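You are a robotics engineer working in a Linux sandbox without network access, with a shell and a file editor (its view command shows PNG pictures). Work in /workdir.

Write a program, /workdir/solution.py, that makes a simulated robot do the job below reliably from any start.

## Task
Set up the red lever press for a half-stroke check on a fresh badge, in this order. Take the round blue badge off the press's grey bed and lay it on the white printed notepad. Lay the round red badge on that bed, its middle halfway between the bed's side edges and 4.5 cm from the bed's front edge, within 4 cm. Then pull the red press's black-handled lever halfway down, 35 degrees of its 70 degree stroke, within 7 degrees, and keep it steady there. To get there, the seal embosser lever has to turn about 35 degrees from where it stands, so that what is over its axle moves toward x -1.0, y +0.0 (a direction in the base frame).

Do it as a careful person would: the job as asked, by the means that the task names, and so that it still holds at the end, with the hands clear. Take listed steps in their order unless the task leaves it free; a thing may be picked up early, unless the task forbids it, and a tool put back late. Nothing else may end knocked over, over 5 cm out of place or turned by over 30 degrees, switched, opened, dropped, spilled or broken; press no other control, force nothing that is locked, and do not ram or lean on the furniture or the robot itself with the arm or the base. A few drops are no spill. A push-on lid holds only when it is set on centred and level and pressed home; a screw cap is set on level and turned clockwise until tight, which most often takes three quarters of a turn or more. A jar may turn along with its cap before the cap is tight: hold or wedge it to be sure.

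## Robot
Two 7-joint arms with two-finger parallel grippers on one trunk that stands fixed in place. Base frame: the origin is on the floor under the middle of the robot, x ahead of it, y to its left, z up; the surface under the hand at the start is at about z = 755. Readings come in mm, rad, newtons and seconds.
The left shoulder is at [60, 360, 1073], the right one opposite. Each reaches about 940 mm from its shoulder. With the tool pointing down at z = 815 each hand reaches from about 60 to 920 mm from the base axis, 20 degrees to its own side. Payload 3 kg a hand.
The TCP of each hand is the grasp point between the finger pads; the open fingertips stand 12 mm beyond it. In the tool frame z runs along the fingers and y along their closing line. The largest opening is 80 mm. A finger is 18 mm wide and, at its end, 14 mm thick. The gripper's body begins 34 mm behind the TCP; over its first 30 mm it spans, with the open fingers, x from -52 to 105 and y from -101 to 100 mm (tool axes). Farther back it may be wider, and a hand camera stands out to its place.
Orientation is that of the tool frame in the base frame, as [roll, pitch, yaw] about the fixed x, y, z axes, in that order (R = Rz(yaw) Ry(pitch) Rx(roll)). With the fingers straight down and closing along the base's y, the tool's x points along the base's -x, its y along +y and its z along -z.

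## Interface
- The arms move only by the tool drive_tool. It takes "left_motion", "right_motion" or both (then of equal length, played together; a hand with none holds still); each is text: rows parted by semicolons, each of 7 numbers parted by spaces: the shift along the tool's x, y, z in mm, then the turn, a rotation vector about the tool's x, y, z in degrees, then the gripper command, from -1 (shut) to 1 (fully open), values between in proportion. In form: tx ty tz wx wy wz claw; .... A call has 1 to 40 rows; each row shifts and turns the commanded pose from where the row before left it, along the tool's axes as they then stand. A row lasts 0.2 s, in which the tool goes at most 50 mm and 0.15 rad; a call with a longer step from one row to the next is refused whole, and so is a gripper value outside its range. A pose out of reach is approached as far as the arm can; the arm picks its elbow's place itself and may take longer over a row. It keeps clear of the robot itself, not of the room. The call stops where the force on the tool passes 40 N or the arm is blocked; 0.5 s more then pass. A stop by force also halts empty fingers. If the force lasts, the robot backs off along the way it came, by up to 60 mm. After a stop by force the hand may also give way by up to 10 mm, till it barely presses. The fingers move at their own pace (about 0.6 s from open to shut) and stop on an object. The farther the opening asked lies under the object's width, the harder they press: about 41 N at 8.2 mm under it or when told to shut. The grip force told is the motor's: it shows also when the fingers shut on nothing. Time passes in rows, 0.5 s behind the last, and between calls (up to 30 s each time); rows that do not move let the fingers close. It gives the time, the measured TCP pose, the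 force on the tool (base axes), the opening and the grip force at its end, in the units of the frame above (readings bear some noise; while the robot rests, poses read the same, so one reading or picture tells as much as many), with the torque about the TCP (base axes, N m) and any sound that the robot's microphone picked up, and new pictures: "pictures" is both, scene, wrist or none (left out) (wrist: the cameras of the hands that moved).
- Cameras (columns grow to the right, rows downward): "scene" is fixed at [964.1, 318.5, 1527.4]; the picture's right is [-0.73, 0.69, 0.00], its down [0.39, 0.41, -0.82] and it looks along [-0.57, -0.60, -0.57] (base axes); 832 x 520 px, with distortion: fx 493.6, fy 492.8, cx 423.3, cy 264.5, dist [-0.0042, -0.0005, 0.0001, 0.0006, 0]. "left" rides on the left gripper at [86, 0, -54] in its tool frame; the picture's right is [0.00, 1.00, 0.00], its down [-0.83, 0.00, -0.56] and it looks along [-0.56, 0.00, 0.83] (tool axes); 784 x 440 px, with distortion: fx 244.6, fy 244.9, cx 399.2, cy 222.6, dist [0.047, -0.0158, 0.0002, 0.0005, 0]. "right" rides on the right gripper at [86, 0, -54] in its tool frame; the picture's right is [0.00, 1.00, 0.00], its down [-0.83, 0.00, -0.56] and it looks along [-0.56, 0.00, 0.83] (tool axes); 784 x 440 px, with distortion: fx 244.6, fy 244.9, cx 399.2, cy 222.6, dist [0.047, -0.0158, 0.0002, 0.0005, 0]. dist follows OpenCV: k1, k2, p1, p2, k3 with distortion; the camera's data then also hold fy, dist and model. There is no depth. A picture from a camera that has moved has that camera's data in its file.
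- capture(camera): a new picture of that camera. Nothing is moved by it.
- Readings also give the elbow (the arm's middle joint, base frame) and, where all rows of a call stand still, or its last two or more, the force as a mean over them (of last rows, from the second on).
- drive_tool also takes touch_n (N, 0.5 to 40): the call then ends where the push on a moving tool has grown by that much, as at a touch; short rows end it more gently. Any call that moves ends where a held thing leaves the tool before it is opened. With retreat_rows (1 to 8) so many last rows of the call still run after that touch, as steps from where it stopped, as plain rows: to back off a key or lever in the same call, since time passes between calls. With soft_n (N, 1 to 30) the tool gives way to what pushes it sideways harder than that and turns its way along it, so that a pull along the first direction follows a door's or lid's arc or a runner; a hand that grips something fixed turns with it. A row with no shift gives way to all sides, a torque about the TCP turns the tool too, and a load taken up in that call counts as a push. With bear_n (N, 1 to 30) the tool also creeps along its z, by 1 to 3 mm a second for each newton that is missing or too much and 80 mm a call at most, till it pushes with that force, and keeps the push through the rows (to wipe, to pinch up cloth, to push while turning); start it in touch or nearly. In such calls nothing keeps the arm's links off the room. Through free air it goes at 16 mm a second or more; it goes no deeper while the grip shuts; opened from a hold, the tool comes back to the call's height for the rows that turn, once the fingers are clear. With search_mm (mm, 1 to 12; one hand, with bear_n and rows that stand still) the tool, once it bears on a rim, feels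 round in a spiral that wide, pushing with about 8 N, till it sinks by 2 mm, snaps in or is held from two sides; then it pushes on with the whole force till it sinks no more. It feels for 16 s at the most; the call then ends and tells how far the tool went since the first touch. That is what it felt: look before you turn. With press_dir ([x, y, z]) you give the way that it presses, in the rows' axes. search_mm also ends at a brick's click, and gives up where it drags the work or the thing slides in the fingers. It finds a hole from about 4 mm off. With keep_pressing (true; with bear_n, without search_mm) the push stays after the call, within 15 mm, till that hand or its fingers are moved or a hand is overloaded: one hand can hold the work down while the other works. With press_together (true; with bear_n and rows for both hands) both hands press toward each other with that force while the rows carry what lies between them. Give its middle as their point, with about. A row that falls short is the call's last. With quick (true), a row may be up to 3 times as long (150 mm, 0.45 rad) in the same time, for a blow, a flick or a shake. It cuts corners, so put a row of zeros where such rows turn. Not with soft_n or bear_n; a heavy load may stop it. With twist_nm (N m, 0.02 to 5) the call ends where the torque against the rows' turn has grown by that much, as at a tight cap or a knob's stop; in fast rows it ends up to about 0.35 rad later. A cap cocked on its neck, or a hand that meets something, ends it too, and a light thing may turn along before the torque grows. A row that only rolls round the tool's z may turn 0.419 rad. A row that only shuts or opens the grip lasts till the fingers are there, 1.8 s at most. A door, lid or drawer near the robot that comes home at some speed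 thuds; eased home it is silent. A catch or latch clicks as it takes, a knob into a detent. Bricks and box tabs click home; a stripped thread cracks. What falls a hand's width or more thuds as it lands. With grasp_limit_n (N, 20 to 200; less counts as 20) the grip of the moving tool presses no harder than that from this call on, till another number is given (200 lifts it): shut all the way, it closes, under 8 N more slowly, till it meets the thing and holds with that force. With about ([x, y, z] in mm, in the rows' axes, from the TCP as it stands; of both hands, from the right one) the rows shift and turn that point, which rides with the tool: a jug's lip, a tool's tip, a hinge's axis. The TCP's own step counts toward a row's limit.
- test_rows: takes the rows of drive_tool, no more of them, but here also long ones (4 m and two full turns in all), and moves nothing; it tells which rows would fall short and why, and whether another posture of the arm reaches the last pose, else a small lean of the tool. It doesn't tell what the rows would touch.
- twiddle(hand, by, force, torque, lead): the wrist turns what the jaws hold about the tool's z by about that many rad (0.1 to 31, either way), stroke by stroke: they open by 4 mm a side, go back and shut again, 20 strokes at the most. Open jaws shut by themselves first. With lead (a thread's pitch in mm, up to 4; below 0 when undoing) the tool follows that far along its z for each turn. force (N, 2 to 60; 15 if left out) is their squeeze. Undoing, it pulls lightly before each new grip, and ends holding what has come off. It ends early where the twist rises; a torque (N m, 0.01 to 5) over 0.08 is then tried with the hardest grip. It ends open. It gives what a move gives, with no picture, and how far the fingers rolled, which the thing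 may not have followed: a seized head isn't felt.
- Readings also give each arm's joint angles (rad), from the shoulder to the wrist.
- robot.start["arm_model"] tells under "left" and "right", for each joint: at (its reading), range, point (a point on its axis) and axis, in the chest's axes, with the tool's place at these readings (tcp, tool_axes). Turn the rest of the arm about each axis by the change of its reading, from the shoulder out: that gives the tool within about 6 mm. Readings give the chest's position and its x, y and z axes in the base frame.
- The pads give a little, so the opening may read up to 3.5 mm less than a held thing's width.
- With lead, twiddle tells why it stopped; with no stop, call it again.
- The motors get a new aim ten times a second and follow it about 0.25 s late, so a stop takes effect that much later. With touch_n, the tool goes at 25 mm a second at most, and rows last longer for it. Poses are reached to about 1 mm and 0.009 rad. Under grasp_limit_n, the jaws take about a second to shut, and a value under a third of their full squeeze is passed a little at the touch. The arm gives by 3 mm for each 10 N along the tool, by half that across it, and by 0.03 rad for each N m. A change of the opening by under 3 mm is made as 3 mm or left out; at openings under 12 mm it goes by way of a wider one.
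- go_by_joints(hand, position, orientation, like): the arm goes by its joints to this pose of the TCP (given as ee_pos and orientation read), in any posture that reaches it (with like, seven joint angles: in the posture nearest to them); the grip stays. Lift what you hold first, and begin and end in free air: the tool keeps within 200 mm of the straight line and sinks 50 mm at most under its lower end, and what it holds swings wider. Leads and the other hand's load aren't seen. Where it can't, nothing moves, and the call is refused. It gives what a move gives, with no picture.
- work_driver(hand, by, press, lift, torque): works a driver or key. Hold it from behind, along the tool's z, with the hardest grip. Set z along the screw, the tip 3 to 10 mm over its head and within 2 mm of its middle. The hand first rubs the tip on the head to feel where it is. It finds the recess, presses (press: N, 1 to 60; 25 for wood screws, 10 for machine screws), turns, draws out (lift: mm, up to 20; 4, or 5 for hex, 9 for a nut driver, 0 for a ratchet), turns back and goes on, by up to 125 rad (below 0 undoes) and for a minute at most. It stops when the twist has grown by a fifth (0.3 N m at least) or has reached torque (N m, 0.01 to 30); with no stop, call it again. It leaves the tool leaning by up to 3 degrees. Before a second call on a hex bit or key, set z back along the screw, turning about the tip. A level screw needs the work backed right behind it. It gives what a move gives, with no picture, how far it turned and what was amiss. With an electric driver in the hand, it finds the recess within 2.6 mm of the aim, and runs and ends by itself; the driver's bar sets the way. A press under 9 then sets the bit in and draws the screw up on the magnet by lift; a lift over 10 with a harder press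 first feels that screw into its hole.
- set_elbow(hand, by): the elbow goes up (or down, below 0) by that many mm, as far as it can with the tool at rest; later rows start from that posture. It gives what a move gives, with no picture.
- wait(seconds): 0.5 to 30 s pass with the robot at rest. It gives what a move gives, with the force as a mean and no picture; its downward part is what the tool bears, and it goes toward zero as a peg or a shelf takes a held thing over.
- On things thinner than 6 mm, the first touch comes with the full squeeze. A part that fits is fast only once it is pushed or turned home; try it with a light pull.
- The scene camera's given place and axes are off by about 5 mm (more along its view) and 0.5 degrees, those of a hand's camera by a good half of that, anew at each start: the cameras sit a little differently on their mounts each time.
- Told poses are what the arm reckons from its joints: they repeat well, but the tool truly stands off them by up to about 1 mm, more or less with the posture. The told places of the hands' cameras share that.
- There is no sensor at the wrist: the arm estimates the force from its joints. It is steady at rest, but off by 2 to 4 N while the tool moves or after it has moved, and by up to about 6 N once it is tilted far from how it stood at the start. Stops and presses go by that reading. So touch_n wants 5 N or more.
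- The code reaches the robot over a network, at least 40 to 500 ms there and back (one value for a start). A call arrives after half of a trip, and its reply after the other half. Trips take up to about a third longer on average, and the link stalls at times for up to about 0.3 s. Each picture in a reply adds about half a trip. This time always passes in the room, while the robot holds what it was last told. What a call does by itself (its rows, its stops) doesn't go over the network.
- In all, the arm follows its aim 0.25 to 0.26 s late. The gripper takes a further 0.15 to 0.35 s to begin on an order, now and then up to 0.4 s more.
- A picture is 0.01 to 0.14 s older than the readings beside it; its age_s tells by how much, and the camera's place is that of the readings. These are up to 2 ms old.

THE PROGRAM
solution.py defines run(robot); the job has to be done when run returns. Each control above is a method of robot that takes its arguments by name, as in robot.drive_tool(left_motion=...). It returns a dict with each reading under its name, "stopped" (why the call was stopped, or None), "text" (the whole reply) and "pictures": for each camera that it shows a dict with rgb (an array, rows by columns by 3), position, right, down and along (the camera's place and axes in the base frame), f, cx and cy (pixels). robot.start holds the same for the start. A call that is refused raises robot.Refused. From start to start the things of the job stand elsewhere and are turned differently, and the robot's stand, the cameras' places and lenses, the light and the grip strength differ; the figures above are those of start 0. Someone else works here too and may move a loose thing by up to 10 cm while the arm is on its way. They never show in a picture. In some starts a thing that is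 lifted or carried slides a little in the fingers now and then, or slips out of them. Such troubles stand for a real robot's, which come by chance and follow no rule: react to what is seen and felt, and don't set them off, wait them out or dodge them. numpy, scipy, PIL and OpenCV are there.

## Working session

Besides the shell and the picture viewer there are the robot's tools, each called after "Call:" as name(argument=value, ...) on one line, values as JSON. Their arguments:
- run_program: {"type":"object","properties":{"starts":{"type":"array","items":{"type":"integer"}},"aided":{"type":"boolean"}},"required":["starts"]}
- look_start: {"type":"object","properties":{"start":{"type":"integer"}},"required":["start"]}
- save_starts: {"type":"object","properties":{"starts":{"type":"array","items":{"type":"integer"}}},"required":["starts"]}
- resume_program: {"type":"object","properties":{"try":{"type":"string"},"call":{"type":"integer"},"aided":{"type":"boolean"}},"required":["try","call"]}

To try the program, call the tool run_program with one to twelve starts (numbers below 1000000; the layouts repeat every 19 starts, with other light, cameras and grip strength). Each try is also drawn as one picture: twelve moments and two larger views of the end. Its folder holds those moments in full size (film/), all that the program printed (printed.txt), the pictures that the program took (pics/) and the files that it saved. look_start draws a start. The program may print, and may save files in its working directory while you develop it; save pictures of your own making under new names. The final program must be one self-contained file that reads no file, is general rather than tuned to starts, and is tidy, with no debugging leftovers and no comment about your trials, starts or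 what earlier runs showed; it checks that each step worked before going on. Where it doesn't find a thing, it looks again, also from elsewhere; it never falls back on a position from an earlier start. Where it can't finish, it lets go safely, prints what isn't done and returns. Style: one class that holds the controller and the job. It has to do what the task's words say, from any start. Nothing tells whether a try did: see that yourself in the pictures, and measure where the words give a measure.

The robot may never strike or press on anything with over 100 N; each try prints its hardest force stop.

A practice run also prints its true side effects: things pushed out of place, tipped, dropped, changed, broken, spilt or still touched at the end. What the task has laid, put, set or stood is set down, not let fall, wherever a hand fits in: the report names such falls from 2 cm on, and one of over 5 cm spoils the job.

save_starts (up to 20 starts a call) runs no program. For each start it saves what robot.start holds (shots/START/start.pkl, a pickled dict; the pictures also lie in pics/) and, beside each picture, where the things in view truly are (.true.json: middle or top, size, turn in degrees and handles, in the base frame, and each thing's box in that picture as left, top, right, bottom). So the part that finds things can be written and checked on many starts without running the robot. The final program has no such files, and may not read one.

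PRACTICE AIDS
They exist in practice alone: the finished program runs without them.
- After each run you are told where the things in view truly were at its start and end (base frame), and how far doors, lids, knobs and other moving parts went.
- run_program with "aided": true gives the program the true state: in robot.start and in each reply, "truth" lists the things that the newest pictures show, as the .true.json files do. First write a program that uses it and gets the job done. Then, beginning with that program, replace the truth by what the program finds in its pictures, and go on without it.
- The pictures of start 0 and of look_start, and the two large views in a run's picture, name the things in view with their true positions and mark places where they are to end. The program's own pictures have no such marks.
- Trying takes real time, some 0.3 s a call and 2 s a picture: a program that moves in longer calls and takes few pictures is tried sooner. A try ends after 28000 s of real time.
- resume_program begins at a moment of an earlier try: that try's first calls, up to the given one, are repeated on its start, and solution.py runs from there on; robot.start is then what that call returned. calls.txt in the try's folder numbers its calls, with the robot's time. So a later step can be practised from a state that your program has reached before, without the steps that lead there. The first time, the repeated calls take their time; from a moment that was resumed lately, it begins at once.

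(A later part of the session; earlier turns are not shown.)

Call:
run_program(starts=[104729,215837,326941,438049,549157,660269,771373,882481,993589,150001,260003,370009], aided=false)

```text
start 104729: the program ran to its end; ended at 166 s after 87 calls; force stops 0; side effects: none; picture: runs/035_start104729/film.png
truly, at the start (base frame, mm): blue badge blank middle [546.0, -200.0, 799.0], turned -90.0 degrees; pad of statements middle [449.0, -428.0, 758.0], turned 117.0 degrees; red badge blank middle [393.0, 44.0, 759.0], turned -126.0 degrees; seal embosser bed top [591.0, -200.0, 795.0], turned -90.0 degrees; seal embosser lever middle [650.0, -254.0, 1010.0], turned to 0.0 degrees (shut 0.0, open 70.0)
truly, at the end (base frame, mm): blue badge blank middle [449.0, -432.0, 765.0], turned -90.0 degrees; pad of statements middle [449.0, -428.0, 758.0], turned 117.0 degrees; red badge blank middle [547.0, -201.0, 799.0], turned -6.0 degrees; seal embosser bed top [591.0, -200.0, 795.0], turned -90.0 degrees; seal embosser lever middle [578.0, -254.0, 987.0], turned to 35.3 degrees (shut 0.0, open 70.0); badge press lever middle [770.0, -404.0, 1013.0], turned to 0.0 degrees (shut 0.0, open 70.0)
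truly, parts that move: seal embosser lever turns from 0 (shut) to 70 (open) degrees: 0 at the start, 0 to 35.3 on the way, 35.3 at the end; badge press lever turns from 0 (shut) to 70 (open) degrees: 0 at the start, 0 to 0 on the way, 0 at the end; seal embosser ram slides from -1 (shut) to 31 (open) mm: -1 at the start, -1 to 14.1 on the way, 14.1 at the end; badge press ram slides from -1 (shut) to 31 (open) mm: -1 at the start, -1 to -1 on the way, -1 at the end; cream cabinet top drawer key turns from 0 (shut) to 90 (open) degrees: -0 at the start, -0 to -0 on the way, -0 at the end; cream cabinet top drawer slides from 0 (shut) to 285 (open) mm: 0 at the start, 0 to 0 on the way, 0 at the end; cream cabinet middle drawer slides from 0 (shut) to 285 (open) mm: 0 at the start, 0 to 0 on the way, 0 at the end
Done: blue badge on the notepad, red badge on the bed, lever at half stroke.

start 215837: the program ran to its end; ended at 182 s after 105 calls; force stops 0; side effects: none; picture: runs/035_start215837/film.png
truly, at the start (base frame, mm): blue badge blank middle [496.0, -150.0, 799.0], turned -90.0 degrees; pad of statements middle [396.0, -425.0, 758.0], turned -29.0 degrees; red badge blank middle [337.0, -2.0, 759.0], turned 25.0 degrees; seal embosser bed top [541.0, -150.0, 795.0], turned -90.0 degrees; seal embosser lever middle [600.0, -204.0, 1010.0], turned to 0.0 degrees (shut 0.0, open 70.0); badge press lever middle [720.0, -354.0, 1013.0], turned to 0.0 degrees (shut 0.0, open 70.0)
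truly, at the end (base frame, mm): blue badge blank middle [395.0, -423.0, 765.0], turned 180.0 degrees; pad of statements middle [396.0, -425.0, 758.0], turned -29.0 degrees; red badge blank middle [497.0, -149.0, 799.0], turned 160.0 degrees; seal embosser bed top [541.0, -150.0, 795.0], turned -90.0 degrees; seal embosser lever middle [528.0, -204.0, 987.0], turned to 34.9 degrees (shut 0.0, open 70.0); badge press lever middle [720.0, -354.0, 1013.0], turned to 0.0 degrees (shut 0.0, open 70.0)
truly, parts that move: seal embosser lever turns from 0 (shut) to 70 (open) degrees: 0 at the start, 0 to 34.9 on the way, 34.9 at the end; badge press lever turns from 0 (shut) to 70 (open) degrees: 0 at the start, 0 to 0 on the way, 0 at the end; seal embosser ram slides from -1 (shut) to 31 (open) mm: -1 at the start, -1 to 14 on the way, 14 at the end; badge press ram slides from -1 (shut) to 31 (open) mm: -1 at the start, -1 to -1 on the way, -1 at the end; cream cabinet top drawer key turns from 0 (shut) to 90 (open) degrees: -0 at the start, -0 to -0 on the way, -0 at the end; cream cabinet top drawer slides from 0 (shut) to 285 (open) mm: 0 at the start, 0 to 0 on the way, 0 at the end
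Done: blue badge on the notepad, red badge on the bed, lever at half stroke.

start 326941: the program ran to its end; ended at 154 s after 87 calls; force stops 0; side effects: none; picture: runs/035_start326941/film.png
truly, at the start (base frame, mm): blue badge blank middle [546.0, -150.0, 799.0], turned -90.0 degrees; pad of statements middle [451.0, -320.0, 758.0], turned 128.0 degrees; red badge blank middle [466.0, 28.0, 759.0], turned 114.0 degrees; seal embosser bed top [591.0, -150.0, 795.0], turned -90.0 degrees; seal embosser lever middle [650.0, -204.0, 1010.0], turned to 0.0 degrees (shut 0.0, open 70.0)
truly, at the end (base frame, mm): blue badge blank middle [452.0, -321.0, 765.0], turned 45.0 degrees; pad of statements middle [451.0, -320.0, 758.0], turned 127.0 degrees; red badge blank middle [549.0, -150.0, 799.0], turned 115.0 degrees; seal embosser bed top [591.0, -150.0, 795.0], turned -90.0 degrees; seal embosser lever middle [577.0, -204.0, 986.0], turned to 35.7 degrees (shut 0.0, open 70.0); badge press lever middle [770.0, -354.0, 1013.0], turned to 0.0 degrees (shut 0.0, open 70.0)
truly, parts that move: seal embosser lever turns from 0 (shut) to 70 (open) degrees: 0 at the start, 0 to 35.7 on the way, 35.7 at the end; badge press lever turns from 0 (shut) to 70 (open) degrees: 0 at the start, 0 to 0 on the way, 0 at the end; seal embosser ram slides from -1 (shut) to 31 (open) mm: -1 at the start, -1 to 14.3 on the way, 14.3 at the end; badge press ram slides from -1 (shut) to 31 (open) mm: -1 at the start, -1 to -1 on the way, -1 at the end; cream cabinet top drawer key turns from 0 (shut) to 90 (open) degrees: -0 at the start, -0 to -0 on the way, -0 at the end; cream cabinet top drawer slides from 0 (shut) to 285 (open) mm: 0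 at the start, 0 to 0 on the way, 0 at the end; cream cabinet middle drawer slides from 0 (shut) to 285 (open) mm: 0 at the start, 0 to 0 on the way, 0 at the end
Done: blue badge on the notepad, red badge on the bed, lever at half stroke.

start 438049: the program ran to its end; ended at 171 s after 86 calls; force stops 0; side effects: none; picture: runs/035_start438049/film.png
truly, at the start (base frame, mm): blue badge blank middle [596.0, -150.0, 799.0], turned -90.0 degrees; pad of statements middle [604.0, -465.0, 758.0], turned 5.0 degrees; red badge blank middle [531.0, 89.0, 759.0], turned -146.0 degrees; seal embosser bed top [641.0, -150.0, 795.0], turned -90.0 degrees; seal embosser lever middle [700.0, -204.0, 1010.0], turned to 0.0 degrees (shut 0.0, open 70.0); badge press lever middle [820.0, -354.0, 1013.0], turned to 0.0 degrees (shut 0.0, open 70.0)
truly, at the end (base frame, mm): blue badge blank middle [603.0, -463.0, 765.0], turned -150.0 degrees; pad of statements middle [604.0, -465.0, 758.0], turned 5.0 degrees; red badge blank middle [598.0, -148.0, 799.0], turned -146.0 degrees; seal embosser bed top [641.0, -150.0, 795.0], turned -90.0 degrees; seal embosser lever middle [626.0, -204.0, 986.0], turned to 36.1 degrees (shut 0.0, open 70.0); badge press lever middle [820.0, -354.0, 1013.0], turned to 0.0 degrees (shut 0.0, open 70.0)
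truly, parts that move: seal embosser lever turns from 0 (shut) to 70 (open) degrees: 0 at the start, 0 to 36.1 on the way, 36.1 at the end; badge press lever turns from 0 (shut) to 70 (open) degrees: 0 at the start, 0 to 0 on the way, 0 at the end; seal embosser ram slides from -1 (shut) to 31 (open) mm: -1 at the start, -1 to 14.5 on the way, 14.5 at the end; badge press ram slides from -1 (shut) to 31 (open) mm: -1 at the start, -1 to -1 on the way, -1 at the end; cream cabinet top drawer key turns from 0 (shut) to 90 (open) degrees: -0 at the start, -0 to -0 on the way, -0 at the end; cream cabinet top drawer slides from 0 (shut) to 285 (open) mm: 0 at the start, 0 to 0 on the way, 0 at the end
Done: blue badge on the notepad, red badge on the bed, lever at half stroke.

start 549157: the program ran to its end; ended at 180 s after 86 calls; force stops 0; side effects: none; picture: runs/035_start549157/film.png
truly, at the start (base frame, mm): blue badge blank middle [546.0, -200.0, 799.0], turned -90.0 degrees; pad of statements middle [529.0, -525.0, 758.0], turned -99.0 degrees; red badge blank middle [573.0, 0.0, 759.0], turned -116.0 degrees; seal embosser bed top [591.0, -200.0, 795.0], turned -90.0 degrees; seal embosser lever middle [650.0, -254.0, 1010.0], turned to 0.0 degrees (shut 0.0, open 70.0)
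truly, at the end (base frame, mm): blue badge blank middle [529.0, -525.0, 765.0], turned -165.0 degrees; pad of statements middle [529.0, -525.0, 758.0], turned -99.0 degrees; red badge blank middle [547.0, -200.0, 799.0], turned -115.0 degrees; seal embosser bed top [591.0, -200.0, 795.0], turned -90.0 degrees; seal embosser lever middle [576.0, -254.0, 986.0], turned to 36.1 degrees (shut 0.0, open 70.0); badge press lever middle [770.0, -404.0, 1013.0], turned to 0.0 degrees (shut 0.0, open 70.0)
truly, parts that move: seal embosser lever turns from 0 (shut) to 70 (open) degrees: 0 at the start, 0 to 36.1 on the way, 36.1 at the end; badge press lever turns from 0 (shut) to 70 (open) degrees: 0 at the start, 0 to 0 on the way, 0 at the end; seal embosser ram slides from -1 (shut) to 31 (open) mm: -1 at the start, -1 to 14.5 on the way, 14.5 at the end; badge press ram slides from -1 (shut) to 31 (open) mm: -1 at the start, -1 to -1 on the way, -1 at the end; cream cabinet top drawer key turns from 0 (shut) to 90 (open) degrees: -0 at the start, -0 to -0 on the way, -0 at the end; cream cabinet top drawer slides from 0 (shut) to 285 (open) mm: 0 at the start, 0 to 0 on the way, 0 at the end
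Done: blue badge on the notepad, red badge on the bed, lever at half stroke.

start 660269: the program ran to its end; ended at 195 s after 107 calls; force stops 0; side effects: none; picture: runs/035_start660269/film.png
truly, at the start (base frame, mm): blue badge blank middle [546.0, -200.0, 799.0], turned -90.0 degrees; pad of statements middle [529.0, -525.0, 758.0], turned -99.0 degrees; red badge blank middle [573.0, 0.0, 759.0], turned -116.0 degrees; seal embosser bed top [591.0, -200.0, 795.0], turned -90.0 degrees; seal embosser lever middle [650.0, -254.0, 1010.0], turned to 0.0 degrees (shut 0.0, open 70.0)
truly, at the end (base frame, mm): blue badge blank middle [531.0, -525.0, 765.0], turned -167.0 degrees; pad of statements middle [529.0, -525.0, 758.0], turned -99.0 degrees; red badge blank middle [549.0, -199.0, 799.0], turned -117.0 degrees; seal embosser bed top [591.0, -200.0, 795.0], turned -90.0 degrees; seal embosser lever middle [578.0, -254.0, 987.0], turned to 35.2 degrees (shut 0.0, open 70.0); badge press lever middle [770.0, -404.0, 1013.0], turned to 0.0 degrees (shut 0.0, open 70.0)
truly, parts that move: seal embosser lever turns from 0 (shut) to 70 (open) degrees: 0 at the start, 0 to 35.2 on the way, 35.2 at the end; badge press lever turns from 0 (shut) to 70 (open) degrees: 0 at the start, 0 to 0 on the way, 0 at the end; seal embosser ram slides from -1 (shut) to 31 (open) mm: -1 at the start, -1 to 14.1 on the way, 14.1 at the end; badge press ram slides from -1 (shut) to 31 (open) mm: -1 at the start, -1 to -1 on the way, -1 at the end; cream cabinet top drawer key turns from 0 (shut) to 90 (open) degrees: -0 at the start, -0 to -0 on the way, -0 at the end; cream cabinet top drawer slides from 0 (shut) to 285 (open) mm: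 0 at the start, 0 to 0 on the way, 0 at the end
Done: blue badge on the notepad, red badge on the bed, lever at half stroke.

start 771373: the program ran to its end; ended at 157 s after 87 calls; force stops 0; side effects: none; picture: runs/035_start771373/film.png
truly, at the start (base frame, mm): blue badge blank middle [446.0, -150.0, 799.0], turned -90.0 degrees; pad of statements middle [392.0, -444.0, 758.0], turned -40.0 degrees; red badge blank middle [328.0, -95.0, 759.0], turned 29.0 degrees; seal embosser bed top [491.0, -150.0, 795.0], turned -90.0 degrees; seal embosser lever middle [550.0, -204.0, 1010.0], turned to 0.0 degrees (shut 0.0, open 70.0); badge press lever middle [670.0, -354.0, 1013.0], turned to 0.0 degrees (shut 0.0, open 70.0)
truly, at the end (base frame, mm): blue badge blank middle [390.0, -446.0, 765.0], turned 150.0 degrees; pad of statements middle [392.0, -444.0, 758.0], turned -40.0 degrees; red badge blank middle [446.0, -151.0, 799.0], turned 29.0 degrees; seal embosser bed top [491.0, -150.0, 795.0], turned -90.0 degrees; seal embosser lever middle [476.0, -204.0, 986.0], turned to 36.2 degrees (shut 0.0, open 70.0); badge press lever middle [670.0, -354.0, 1013.0], turned to 0.0 degrees (shut 0.0, open 70.0)
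truly, parts that move: seal embosser lever turns from 0 (shut) to 70 (open) degrees: 0 at the start, 0 to 36.2 on the way, 36.2 at the end; badge press lever turns from 0 (shut) to 70 (open) degrees: 0 at the start, 0 to 0 on the way, 0 at the end; seal embosser ram slides from -1 (shut) to 31 (open) mm: -1 at the start, -1 to 14.5 on the way, 14.5 at the end; badge press ram slides from -1 (shut) to 31 (open) mm: -1 at the start, -1 to -1 on the way, -1 at the end; cream cabinet top drawer key turns from 0 (shut) to 90 (open) degrees: -0 at the start, -0 to -0 on the way, -0 at the end; cream cabinet top drawer slides from 0 (shut) to 285 (open) mm: 0 at the start, 0 to 0 on the way, 0 at the end; cream cabinet middle drawer slides from 0 (shut) to 285 (open) mm: 0 at the start, 0 to 0 on the way, 0 at the end
Done: blue badge on the notepad, red badge on the bed, lever at half stroke.

start 882481: the program ran to its end; ended at 270 s after 153 calls; force stops 1, the hardest at 40 N; side effects: none; picture: runs/035_start882481/film.png
truly, at the start (base frame, mm): blue badge blank middle [496.0, -150.0, 799.0], turned -90.0 degrees; pad of statements middle [402.0, -362.0, 758.0], turned -64.0 degrees; red badge blank middle [387.0, 150.0, 759.0], turned 106.0 degrees; seal embosser bed top [541.0, -150.0, 795.0], turned -90.0 degrees; seal embosser lever middle [600.0, -204.0, 1010.0], turned to 0.0 degrees (shut 0.0, open 70.0); badge press lever middle [720.0, -354.0, 1013.0], turned to 0.0 degrees (shut 0.0, open 70.0)
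truly, at the end (base frame, mm): blue badge blank middle [403.0, -361.0, 765.0], turned -167.0 degrees; pad of statements middle [402.0, -362.0, 758.0], turned -64.0 degrees; red badge blank middle [499.0, -150.0, 799.0], turned 98.0 degrees; seal embosser bed top [541.0, -150.0, 795.0], turned -90.0 degrees; seal embosser lever middle [527.0, -204.0, 986.0], turned to 35.8 degrees (shut 0.0, open 70.0); badge press lever middle [720.0, -354.0, 1013.0], turned to 0.0 degrees (shut 0.0, open 70.0)
truly, parts that move: seal embosser lever turns from 0 (shut) to 70 (open) degrees: 0 at the start, 0 to 35.8 on the way, 35.8 at the end; badge press lever turns from 0 (shut) to 70 (open) degrees: 0 at the start, 0 to 0 on the way, 0 at the end; seal embosser ram slides from -1 (shut) to 31 (open) mm: -1 at the start, -1 to 14.3 on the way, 14.3 at the end; badge press ram slides from -1 (shut) to 31 (open) mm: -1 at the start, -1 to -1 on the way, -1 at the end; cream cabinet top drawer key turns from 0 (shut) to 90 (open) degrees: -0 at the start, -0 to -0 on the way, -0 at the end; cream cabinet top drawer slides from 0 (shut) to 285 (open) mm: 0 at the start, 0 to 0 on the way, 0 at the end; cream cabinet middle drawer slides from 0 (shut) to 285 (open) mm: 0 at the start, 0 to 0 on the way, 0 at the end
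Done: blue badge on the notepad, red badge on the bed, lever at half stroke.

start 993589: the program ran to its end; ended at 163 s after 89 calls; force stops 0; side effects: none; picture: runs/035_start993589/film.png
truly, at the start (base frame, mm): blue badge blank middle [496.0, -150.0, 799.0], turned -90.0 degrees; pad of statements middle [441.0, -440.0, 758.0], turned -30.0 degrees; red badge blank middle [364.0, 213.0, 759.0], turned 153.0 degrees; seal embosser bed top [541.0, -150.0, 795.0], turned -90.0 degrees; seal embosser lever middle [600.0, -204.0, 1010.0], turned to 0.0 degrees (shut 0.0, open 70.0); badge press lever middle [720.0, -354.0, 1013.0], turned to 0.0 degrees (shut 0.0, open 70.0)
truly, at the end (base frame, mm): blue badge blank middle [439.0, -440.0, 765.0], turned -150.0 degrees; pad of statements middle [441.0, -440.0, 758.0], turned -30.0 degrees; red badge blank middle [499.0, -149.0, 799.0], turned -73.0 degrees; seal embosser bed top [541.0, -150.0, 795.0], turned -90.0 degrees; seal embosser lever middle [528.0, -204.0, 987.0], turned to 35.1 degrees (shut 0.0, open 70.0); badge press lever middle [720.0, -354.0, 1013.0], turned to 0.0 degrees (shut 0.0, open 70.0)
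truly, parts that move: seal embosser lever turns from 0 (shut) to 70 (open) degrees: 0 at the start, 0 to 35.1 on the way, 35.1 at the end; badge press lever turns from 0 (shut) to 70 (open) degrees: 0 at the start, 0 to 0 on the way, 0 at the end; seal embosser ram slides from -1 (shut) to 31 (open) mm: -1 at the start, -1 to 14 on the way, 14 at the end; badge press ram slides from -1 (shut) to 31 (open) mm: -1 at the start, -1 to -1 on the way, -1 at the end; cream cabinet top drawer key turns from 0 (shut) to 90 (open) degrees: -0 at the start, -0 to -0 on the way, -0 at the end; cream cabinet top drawer slides from 0 (shut) to 285 (open) mm: 0 at the start, 0 to 0 on the way, 0 at the end
Done: blue badge on the notepad, red badge on the bed, lever at half stroke.

start 150001: the program ran to its end; ended at 158 s after 93 calls; force stops 0; side effects: none; picture: runs/035_start150001/film.png
truly, at the start (base frame, mm): blue badge blank middle [446.0, -150.0, 799.0], turned -90.0 degrees; pad of statements middle [462.0, -417.0, 758.0], turned 168.0 degrees; red badge blank middle [645.0, -11.0, 759.0], turned -11.0 degrees; seal embosser bed top [491.0, -150.0, 795.0], turned -90.0 degrees; seal embosser lever middle [550.0, -204.0, 1010.0], turned to 0.0 degrees (shut 0.0, open 70.0); badge press lever middle [670.0, -354.0, 1013.0], turned to 0.0 degrees (shut 0.0, open 70.0)
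truly, at the end (base frame, mm): blue badge blank middle [461.0, -418.0, 765.0], turned -89.0 degrees; pad of statements middle [462.0, -417.0, 758.0], turned 168.0 degrees; red badge blank middle [449.0, -150.0, 799.0], turned 10.0 degrees; seal embosser bed top [491.0, -150.0, 795.0], turned -90.0 degrees; seal embosser lever middle [477.0, -204.0, 986.0], turned to 35.8 degrees (shut 0.0, open 70.0); badge press lever middle [670.0, -354.0, 1013.0], turned to 0.0 degrees (shut 0.0, open 70.0)
truly, parts that move: seal embosser lever turns from 0 (shut) to 70 (open) degrees: 0 at the start, 0 to 35.8 on the way, 35.8 at the end; badge press lever turns from 0 (shut) to 70 (open) degrees: 0 at the start, 0 to 0 on the way, 0 at the end; seal embosser ram slides from -1 (shut) to 31 (open) mm: -1 at the start, -1 to 14.4 on the way, 14.4 at the end; badge press ram slides from -1 (shut) to 31 (open) mm: -1 at the start, -1 to -1 on the way, -1 at the end; cream cabinet top drawer key turns from 0 (shut) to 90 (open) degrees: -0 at the start, -0 to -0 on the way, -0 at the end; cream cabinet top drawer slides from 0 (shut) to 285 (open) mm: 0 at the start, 0 to 0 on the way, 0 at the end
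Done: blue badge on the notepad, red badge on the bed, lever at half stroke.

start 260003: the program ran to its end; ended at 207 s after 117 calls; force stops 1, the hardest at 40 N; side effects: none; picture: runs/035_start260003/film.png
truly, at the start (base frame, mm): blue badge blank middle [496.0, -150.0, 799.0], turned -90.0 degrees; pad of statements middle [402.0, -362.0, 758.0], turned -64.0 degrees; red badge blank middle [387.0, 150.0, 759.0], turned 106.0 degrees; seal embosser bed top [541.0, -150.0, 795.0], turned -90.0 degrees; seal embosser lever middle [600.0, -204.0, 1010.0], turned to 0.0 degrees (shut 0.0, open 70.0); badge press lever middle [720.0, -354.0, 1013.0], turned to 0.0 degrees (shut 0.0, open 70.0)
truly, at the end (base frame, mm): blue badge blank middle [398.0, -363.0, 765.0], turned 176.0 degrees; pad of statements middle [402.0, -362.0, 758.0], turned -64.0 degrees; red badge blank middle [496.0, -151.0, 799.0], turned 120.0 degrees; seal embosser bed top [541.0, -150.0, 795.0], turned -90.0 degrees; seal embosser lever middle [526.0, -204.0, 986.0], turned to 36.0 degrees (shut 0.0, open 70.0); badge press lever middle [720.0, -354.0, 1013.0], turned to 0.0 degrees (shut 0.0, open 70.0)
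truly, parts that move: seal embosser lever turns from 0 (shut) to 70 (open) degrees: 0 at the start, 0 to 36 on the way, 36 at the end; badge press lever turns from 0 (shut) to 70 (open) degrees: 0 at the start, 0 to 0 on the way, 0 at the end; seal embosser ram slides from -1 (shut) to 31 (open) mm: -1 at the start, -1 to 14.4 on the way, 14.4 at the end; badge press ram slides from -1 (shut) to 31 (open) mm: -1 at the start, -1 to -1 on the way, -1 at the end; cream cabinet top drawer key turns from 0 (shut) to 90 (open) degrees: -0 at the start, -0 to -0 on the way, -0 at the end; cream cabinet top drawer slides from 0 (shut) to 285 (open) mm: 0 at the start, 0 to 0 on the way, 0 at the end; cream cabinet middle drawer slides from 0 (shut) to 285 (open) mm: 0 at the start, 0 to 0 on the way, 0 at the end
Done: blue badge on the notepad, red badge on the bed, lever at half stroke.

start 370009: the program ran to its end; ended at 223 s after 117 calls; force stops 0; side effects: none; picture: runs/035_start370009/film.png
truly, at the start (base frame, mm): blue badge blank middle [496.0, -150.0, 799.0], turned -90.0 degrees; pad of statements middle [441.0, -440.0, 758.0], turned -30.0 degrees; red badge blank middle [364.0, 213.0, 759.0], turned 153.0 degrees; seal embosser bed top [541.0, -150.0, 795.0], turned -90.0 degrees; seal embosser lever middle [600.0, -204.0, 1010.0], turned to 0.0 degrees (shut 0.0, open 70.0); badge press lever middle [720.0, -354.0, 1013.0], turned to 0.0 degrees (shut 0.0, open 70.0)
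truly, at the end (base frame, mm): blue badge blank middle [439.0, -443.0, 765.0], turned -134.0 degrees; pad of statements middle [441.0, -440.0, 758.0], turned -30.0 degrees; red badge blank middle [499.0, -151.0, 799.0], turned 93.0 degrees; seal embosser bed top [541.0, -149.0, 795.0], turned -90.0 degrees; seal embosser lever middle [528.0, -203.0, 987.0], turned to 35.2 degrees (shut 0.0, open 70.0); badge press lever middle [720.0, -354.0, 1013.0], turned to 0.0 degrees (shut 0.0, open 70.0)
truly, parts that move: seal embosser lever turns from 0 (shut) to 70 (open) degrees: 0 at the start, 0 to 35.2 on the way, 35.2 at the end; badge press lever turns from 0 (shut) to 70 (open) degrees: 0 at the start, 0 to 0 on the way, 0 at the end; seal embosser ram slides from -1 (shut) to 31 (open) mm: -1 at the start, -1 to 14.1 on the way, 14.1 at the end; badge press ram slides from -1 (shut) to 31 (open) mm: -1 at the start, -1 to -1 on the way, -1 at the end; cream cabinet top drawer key turns from 0 (shut) to 90 (open) degrees: -0 at the start, -0 to -0 on the way, -0 at the end; cream cabinet top drawer slides from 0 (shut) to 285 (open) mm: 0 at the start, 0 to 0 on the way, 0 at the end
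Done: blue badge on the notepad, red badge on the bed, lever at half stroke.
```

```bash
cd /workdir && python3 - <<'E'
import glob,re
for d in sorted(glob.glob('runs/034_*')+glob.glob('runs/035_*')):
    L=[l.split() for l in open(d+'/calls.txt')]
    s=''.join({'drive_tool':'d','capture':'c','test_rows':'T','go_by_joints':'J','wait':'w'}[l[3]] for l in L)
    grips=[m.end() for m in re.finditer(r'cd{4,5}T',s)]
    draws=[m.start()+2 for m in re.finditer(r'cdcd{7}c(?=dc|T)',s)] or [m.start()+2 for m in re.finditer(r'dcd{7}c',s[20:])]
    draws=[m.start()+2 for m in re.finditer(r'(?<=d)cd{7}c',s)]
    print(d[5:], len(L), 'grips end at', grips, 'draw-outs from', draws, s if 'start882481' in d or 'start260003' in d or 'start311' in d else '')
E
```

```text
034_start200 101 grips end at [31, 63, 78] draw-outs from [] 
034_start311 129 grips end at [73, 106] draw-outs from [32, 44, 56] dcdccdcdccddccdcdccdJdcdcdcdcdcdddddddcdcdcdddddddcdcdcdddddddcdcdcdddddTdcdddddcddcdccdcdccdcJTdcdcdddddTddddddcdddcddddwddddcwc
034_start422 86 grips end at [30, 63] draw-outs from [] 
034_start45678 147 grips end at [73, 106, 124] draw-outs from [32, 44, 56] 
034_start533 89 grips end at [31, 66] draw-outs from [] 
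034_start644 117 grips end at [61, 94] draw-outs from [32, 44] 
034_start755 87 grips end at [31, 64] draw-outs from [] 
034_start866 120 grips end at [64, 97] draw-outs from [35, 47] 
035_start104729 87 grips end at [31, 64] draw-outs from [] 
035_start150001 93 grips end at [31, 70] draw-outs from [] 
035_start215837 105 grips end at [49, 82] draw-outs from [32] 
035_start260003 117 grips end at [61, 94] draw-outs from [32, 44] dcdccdcdccddccdcdccdJdcdcdcdcdcdddddddcdcdcdddddddcdcdcdddddTdcdddddcddcdccdcdccdcJTdcdcdddddTddddddcdddcddddwddddcwc
035_start326941 87 grips end at [31, 64] draw-outs from [] 
035_start370009 117 grips end at [61, 94] draw-outs from [32, 44] 
035_start438049 86 grips end at [30, 63] draw-outs from [] 
035_start549157 86 grips end at [31, 63] draw-outs from [] 
035_start660269 107 grips end at [31, 52, 84] draw-outs from [] 
035_start771373 87 grips end at [31, 64] draw-outs from [] 
035_start882481 153 grips end at [61, 94, 112, 130] draw-outs from [32, 44] dcdccdcdccddccdcdccdJdcdcdcdcdcdddddddcdcdcdddddddcdcdcdddddTdcdddddcddcdccdcdccdcJTdcdcdddddTdddcdcJTdcdcdddddTdddcdcJTdcdcdddddTddddddcdddcddddwddddcwc
035_start993589 89 grips end at [31, 66] draw-outs from [] 
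```

View /workdir/runs/035_start882481/film.png

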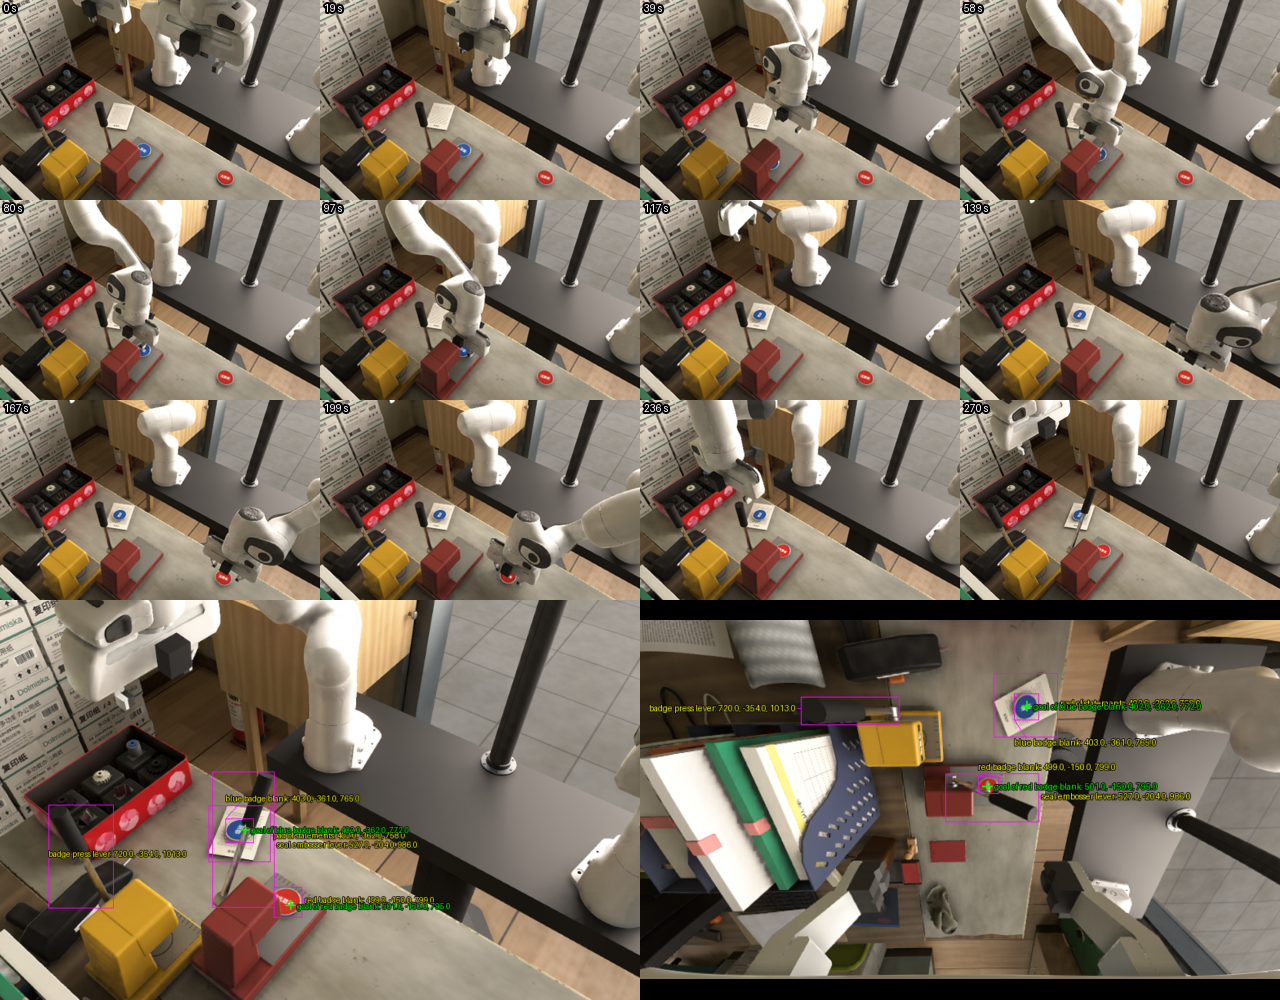

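```bash
cd /workdir && cat > solution.py <<'E'
def run(robot):
    print(robot.start["stopped"], robot.start["right_ee_pos"], robot.start["right_force"])
E
for s in 035_start260003 035_start882481 034_start311; do awk 'NR>=31 && NR<=72 {printf "%s:%.1f ", $1, $2-p} {p=$2}' runs/$s/calls.txt; echo; done; awk 'NR>=31 && NR<=61 {printf "%s:%.1f ", $1, $2-p} {p=$2}' runs/035_start370009/calls.txt
```

```text
31:0.1 32:3.0 33:5.1 34:0.8 35:3.1 36:3.8 37:2.1 38:1.8 39:0.1 40:1.0 41:0.1 42:1.5 43:0.1 44:3.2 45:5.9 46:0.8 47:2.8 48:1.6 49:1.9 50:1.6 51:0.2 52:0.9 53:0.1 54:1.4 55:0.2 56:1.6 57:2.2 58:3.0 59:0.8 60:1.8 61:0.4 62:6.6 63:0.1 64:1.5 65:1.6 66:2.8 67:1.2 68:2.6 69:0.1 70:3.1 71:4.5 72:0.1 
31:0.2 32:3.1 33:5.3 34:0.9 35:2.4 36:3.7 37:2.3 38:1.7 39:0.2 40:1.1 41:0.2 42:1.5 43:0.2 44:3.0 45:5.9 46:1.0 47:3.0 48:2.6 49:1.9 50:1.7 51:0.2 52:1.2 53:0.2 54:1.4 55:0.3 56:1.7 57:2.3 58:2.5 59:0.9 60:1.8 61:0.5 62:7.8 63:0.2 64:1.4 65:1.7 66:2.5 67:1.1 68:2.1 69:0.2 70:3.2 71:4.1 72:0.2 
31:0.1 32:3.4 33:5.2 34:0.8 35:3.0 36:1.5 37:2.2 38:1.5 39:0.1 40:0.8 41:0.1 42:1.2 43:0.1 44:3.4 45:5.9 46:0.7 47:2.8 48:3.8 49:2.1 50:1.6 51:0.0 52:1.0 53:0.1 54:1.2 55:0.1 56:2.8 57:4.8 58:0.7 59:2.7 60:3.8 61:1.9 62:1.6 63:0.0 64:0.9 65:0.0 66:1.2 67:0.1 68:1.5 69:2.3 70:2.4 71:0.7 72:1.6 
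31:0.2 32:3.8 33:5.7 34:1.0 35:3.1 36:4.0 37:2.3 38:1.8 39:0.3 40:1.1 41:0.3 42:1.5 43:0.2 44:3.2 45:5.0 46:0.9 47:2.7 48:3.8 49:2.2 50:1.7 51:0.3 52:1.1 53:0.3 54:1.5 55:0.3 56:1.7 57:2.6 58:2.3 59:0.9 60:1.9 61:0.6 
```

Call:
resume_program(try="035_start260003", call=58)

```text
start 260003: the program ran to its end; ended at 89 s after 0 calls; force stops 0; side effects: seal embosser is still touched; picture: runs/036_start260003/film.png
truly, at the start (base frame, mm): blue badge blank middle [496.0, -150.0, 799.0], turned -90.0 degrees; pad of statements middle [402.0, -362.0, 758.0], turned -64.0 degrees; red badge blank middle [387.0, 150.0, 759.0], turned 106.0 degrees; seal embosser bed top [541.0, -150.0, 795.0], turned -90.0 degrees; seal embosser lever middle [600.0, -204.0, 1010.0], turned to 0.0 degrees (shut 0.0, open 70.0); badge press lever middle [720.0, -354.0, 1013.0], turned to 0.0 degrees (shut 0.0, open 70.0)
truly, at the end (base frame, mm): blue badge blank middle [495.0, -152.0, 799.0], turned -95.0 degrees; pad of statements middle [402.0, -362.0, 758.0], turned -64.0 degrees; red badge blank middle [387.0, 150.0, 759.0], turned 106.0 degrees; seal embosser bed top [541.0, -150.0, 795.0], turned -90.0 degrees; seal embosser lever middle [600.0, -204.0, 1010.0], turned to 0.0 degrees (shut 0.0, open 70.0); seal embosser ram middle [580.0, -150.0, 837.0], slid to -1.0 (shut -1.0, open 31.0); seal embosser middle [570.0, -150.0, 838.0], turned -90.0 degrees; badge press ram middle [700.0, -290.0, 840.0], slid to -1.0 (shut -1.0, open 31.0); cream cabinet top drawer middle [465.0, -7.0, 590.0], slid to 0.0 (shut 0.0, open 285.0); badge press middle [720.0, -290.0, 839.0], turned -90.0 degrees; red membership book middle [635.0, 115.0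, 757.0], turned -90.0 degrees; paid stamp middle [760.0, 80.0, 794.0], turned -90.0 degrees; badge press lever middle [720.0, -354.0, 1013.0], turned to 0.0 degrees (shut 0.0, open 70.0); pad of order forms middle [875.0, -183.0, 909.0], turned -90.0 degrees; black glue gun middle [730.0, -500.0, 788.0], turned -82.0 degrees; green document wallet middle [908.0, -183.0, 916.0], turned -90.0 degrees
truly, parts that move: seal embosser lever turns from 0 (shut) to 70 (open) degrees: 0 at the start, 0 to 0 on the way, 0 at the end; badge press lever turns from 0 (shut) to 70 (open) degrees: 0 at the start, 0 to 0 on the way, 0 at the end; badge press ram slides from -1 (shut) to 31 (open) mm: -1 at the start, -1 to -1 on the way, -1 at the end; cream cabinet top drawer key turns from 0 (shut) to 90 (open) degrees: -0 at the start, -0 to -0 on the way, -0 at the end; cream cabinet top drawer slides from 0 (shut) to 285 (open) mm: 0 at the start, 0 to 0 on the way, 0 at the end; seal embosser ram slides from -1 (shut) to 31 (open) mm: -1 at the start, -1 to -1 on the way, -1 at the end
stopped in row 12 (right hand): the force on the tool changed by as much as was asked; the commanded pose now lies on the row's line, as far along as the tool got [489.9, -151.5, 808.7] [-0.1, -1.0, 0.6]
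```

```bash
cd /workdir && cp core.py solution.py && md5sum solution.py core.py core_v5.py && wc -l solution.py && ls runs | tail -30
```

```text
6ea7c484b39dbc4fbba7ce32dea69427  solution.py
6ea7c484b39dbc4fbba7ce32dea69427  core.py
6ea7c484b39dbc4fbba7ce32dea69427  core_v5.py
948 solution.py
029_start56789
029_start67890
029_start7733
029_start78901
029_start9002
030_start45678
031_start45678
032_start45678
033_start45678
034_start200
034_start311
034_start422
034_start45678
034_start533
034_start644
034_start755
034_start866
035_start104729
035_start150001
035_start215837
035_start260003
035_start326941
035_start370009
035_start438049
035_start549157
035_start660269
035_start771373
035_start882481
035_start993589
036_start260003
```

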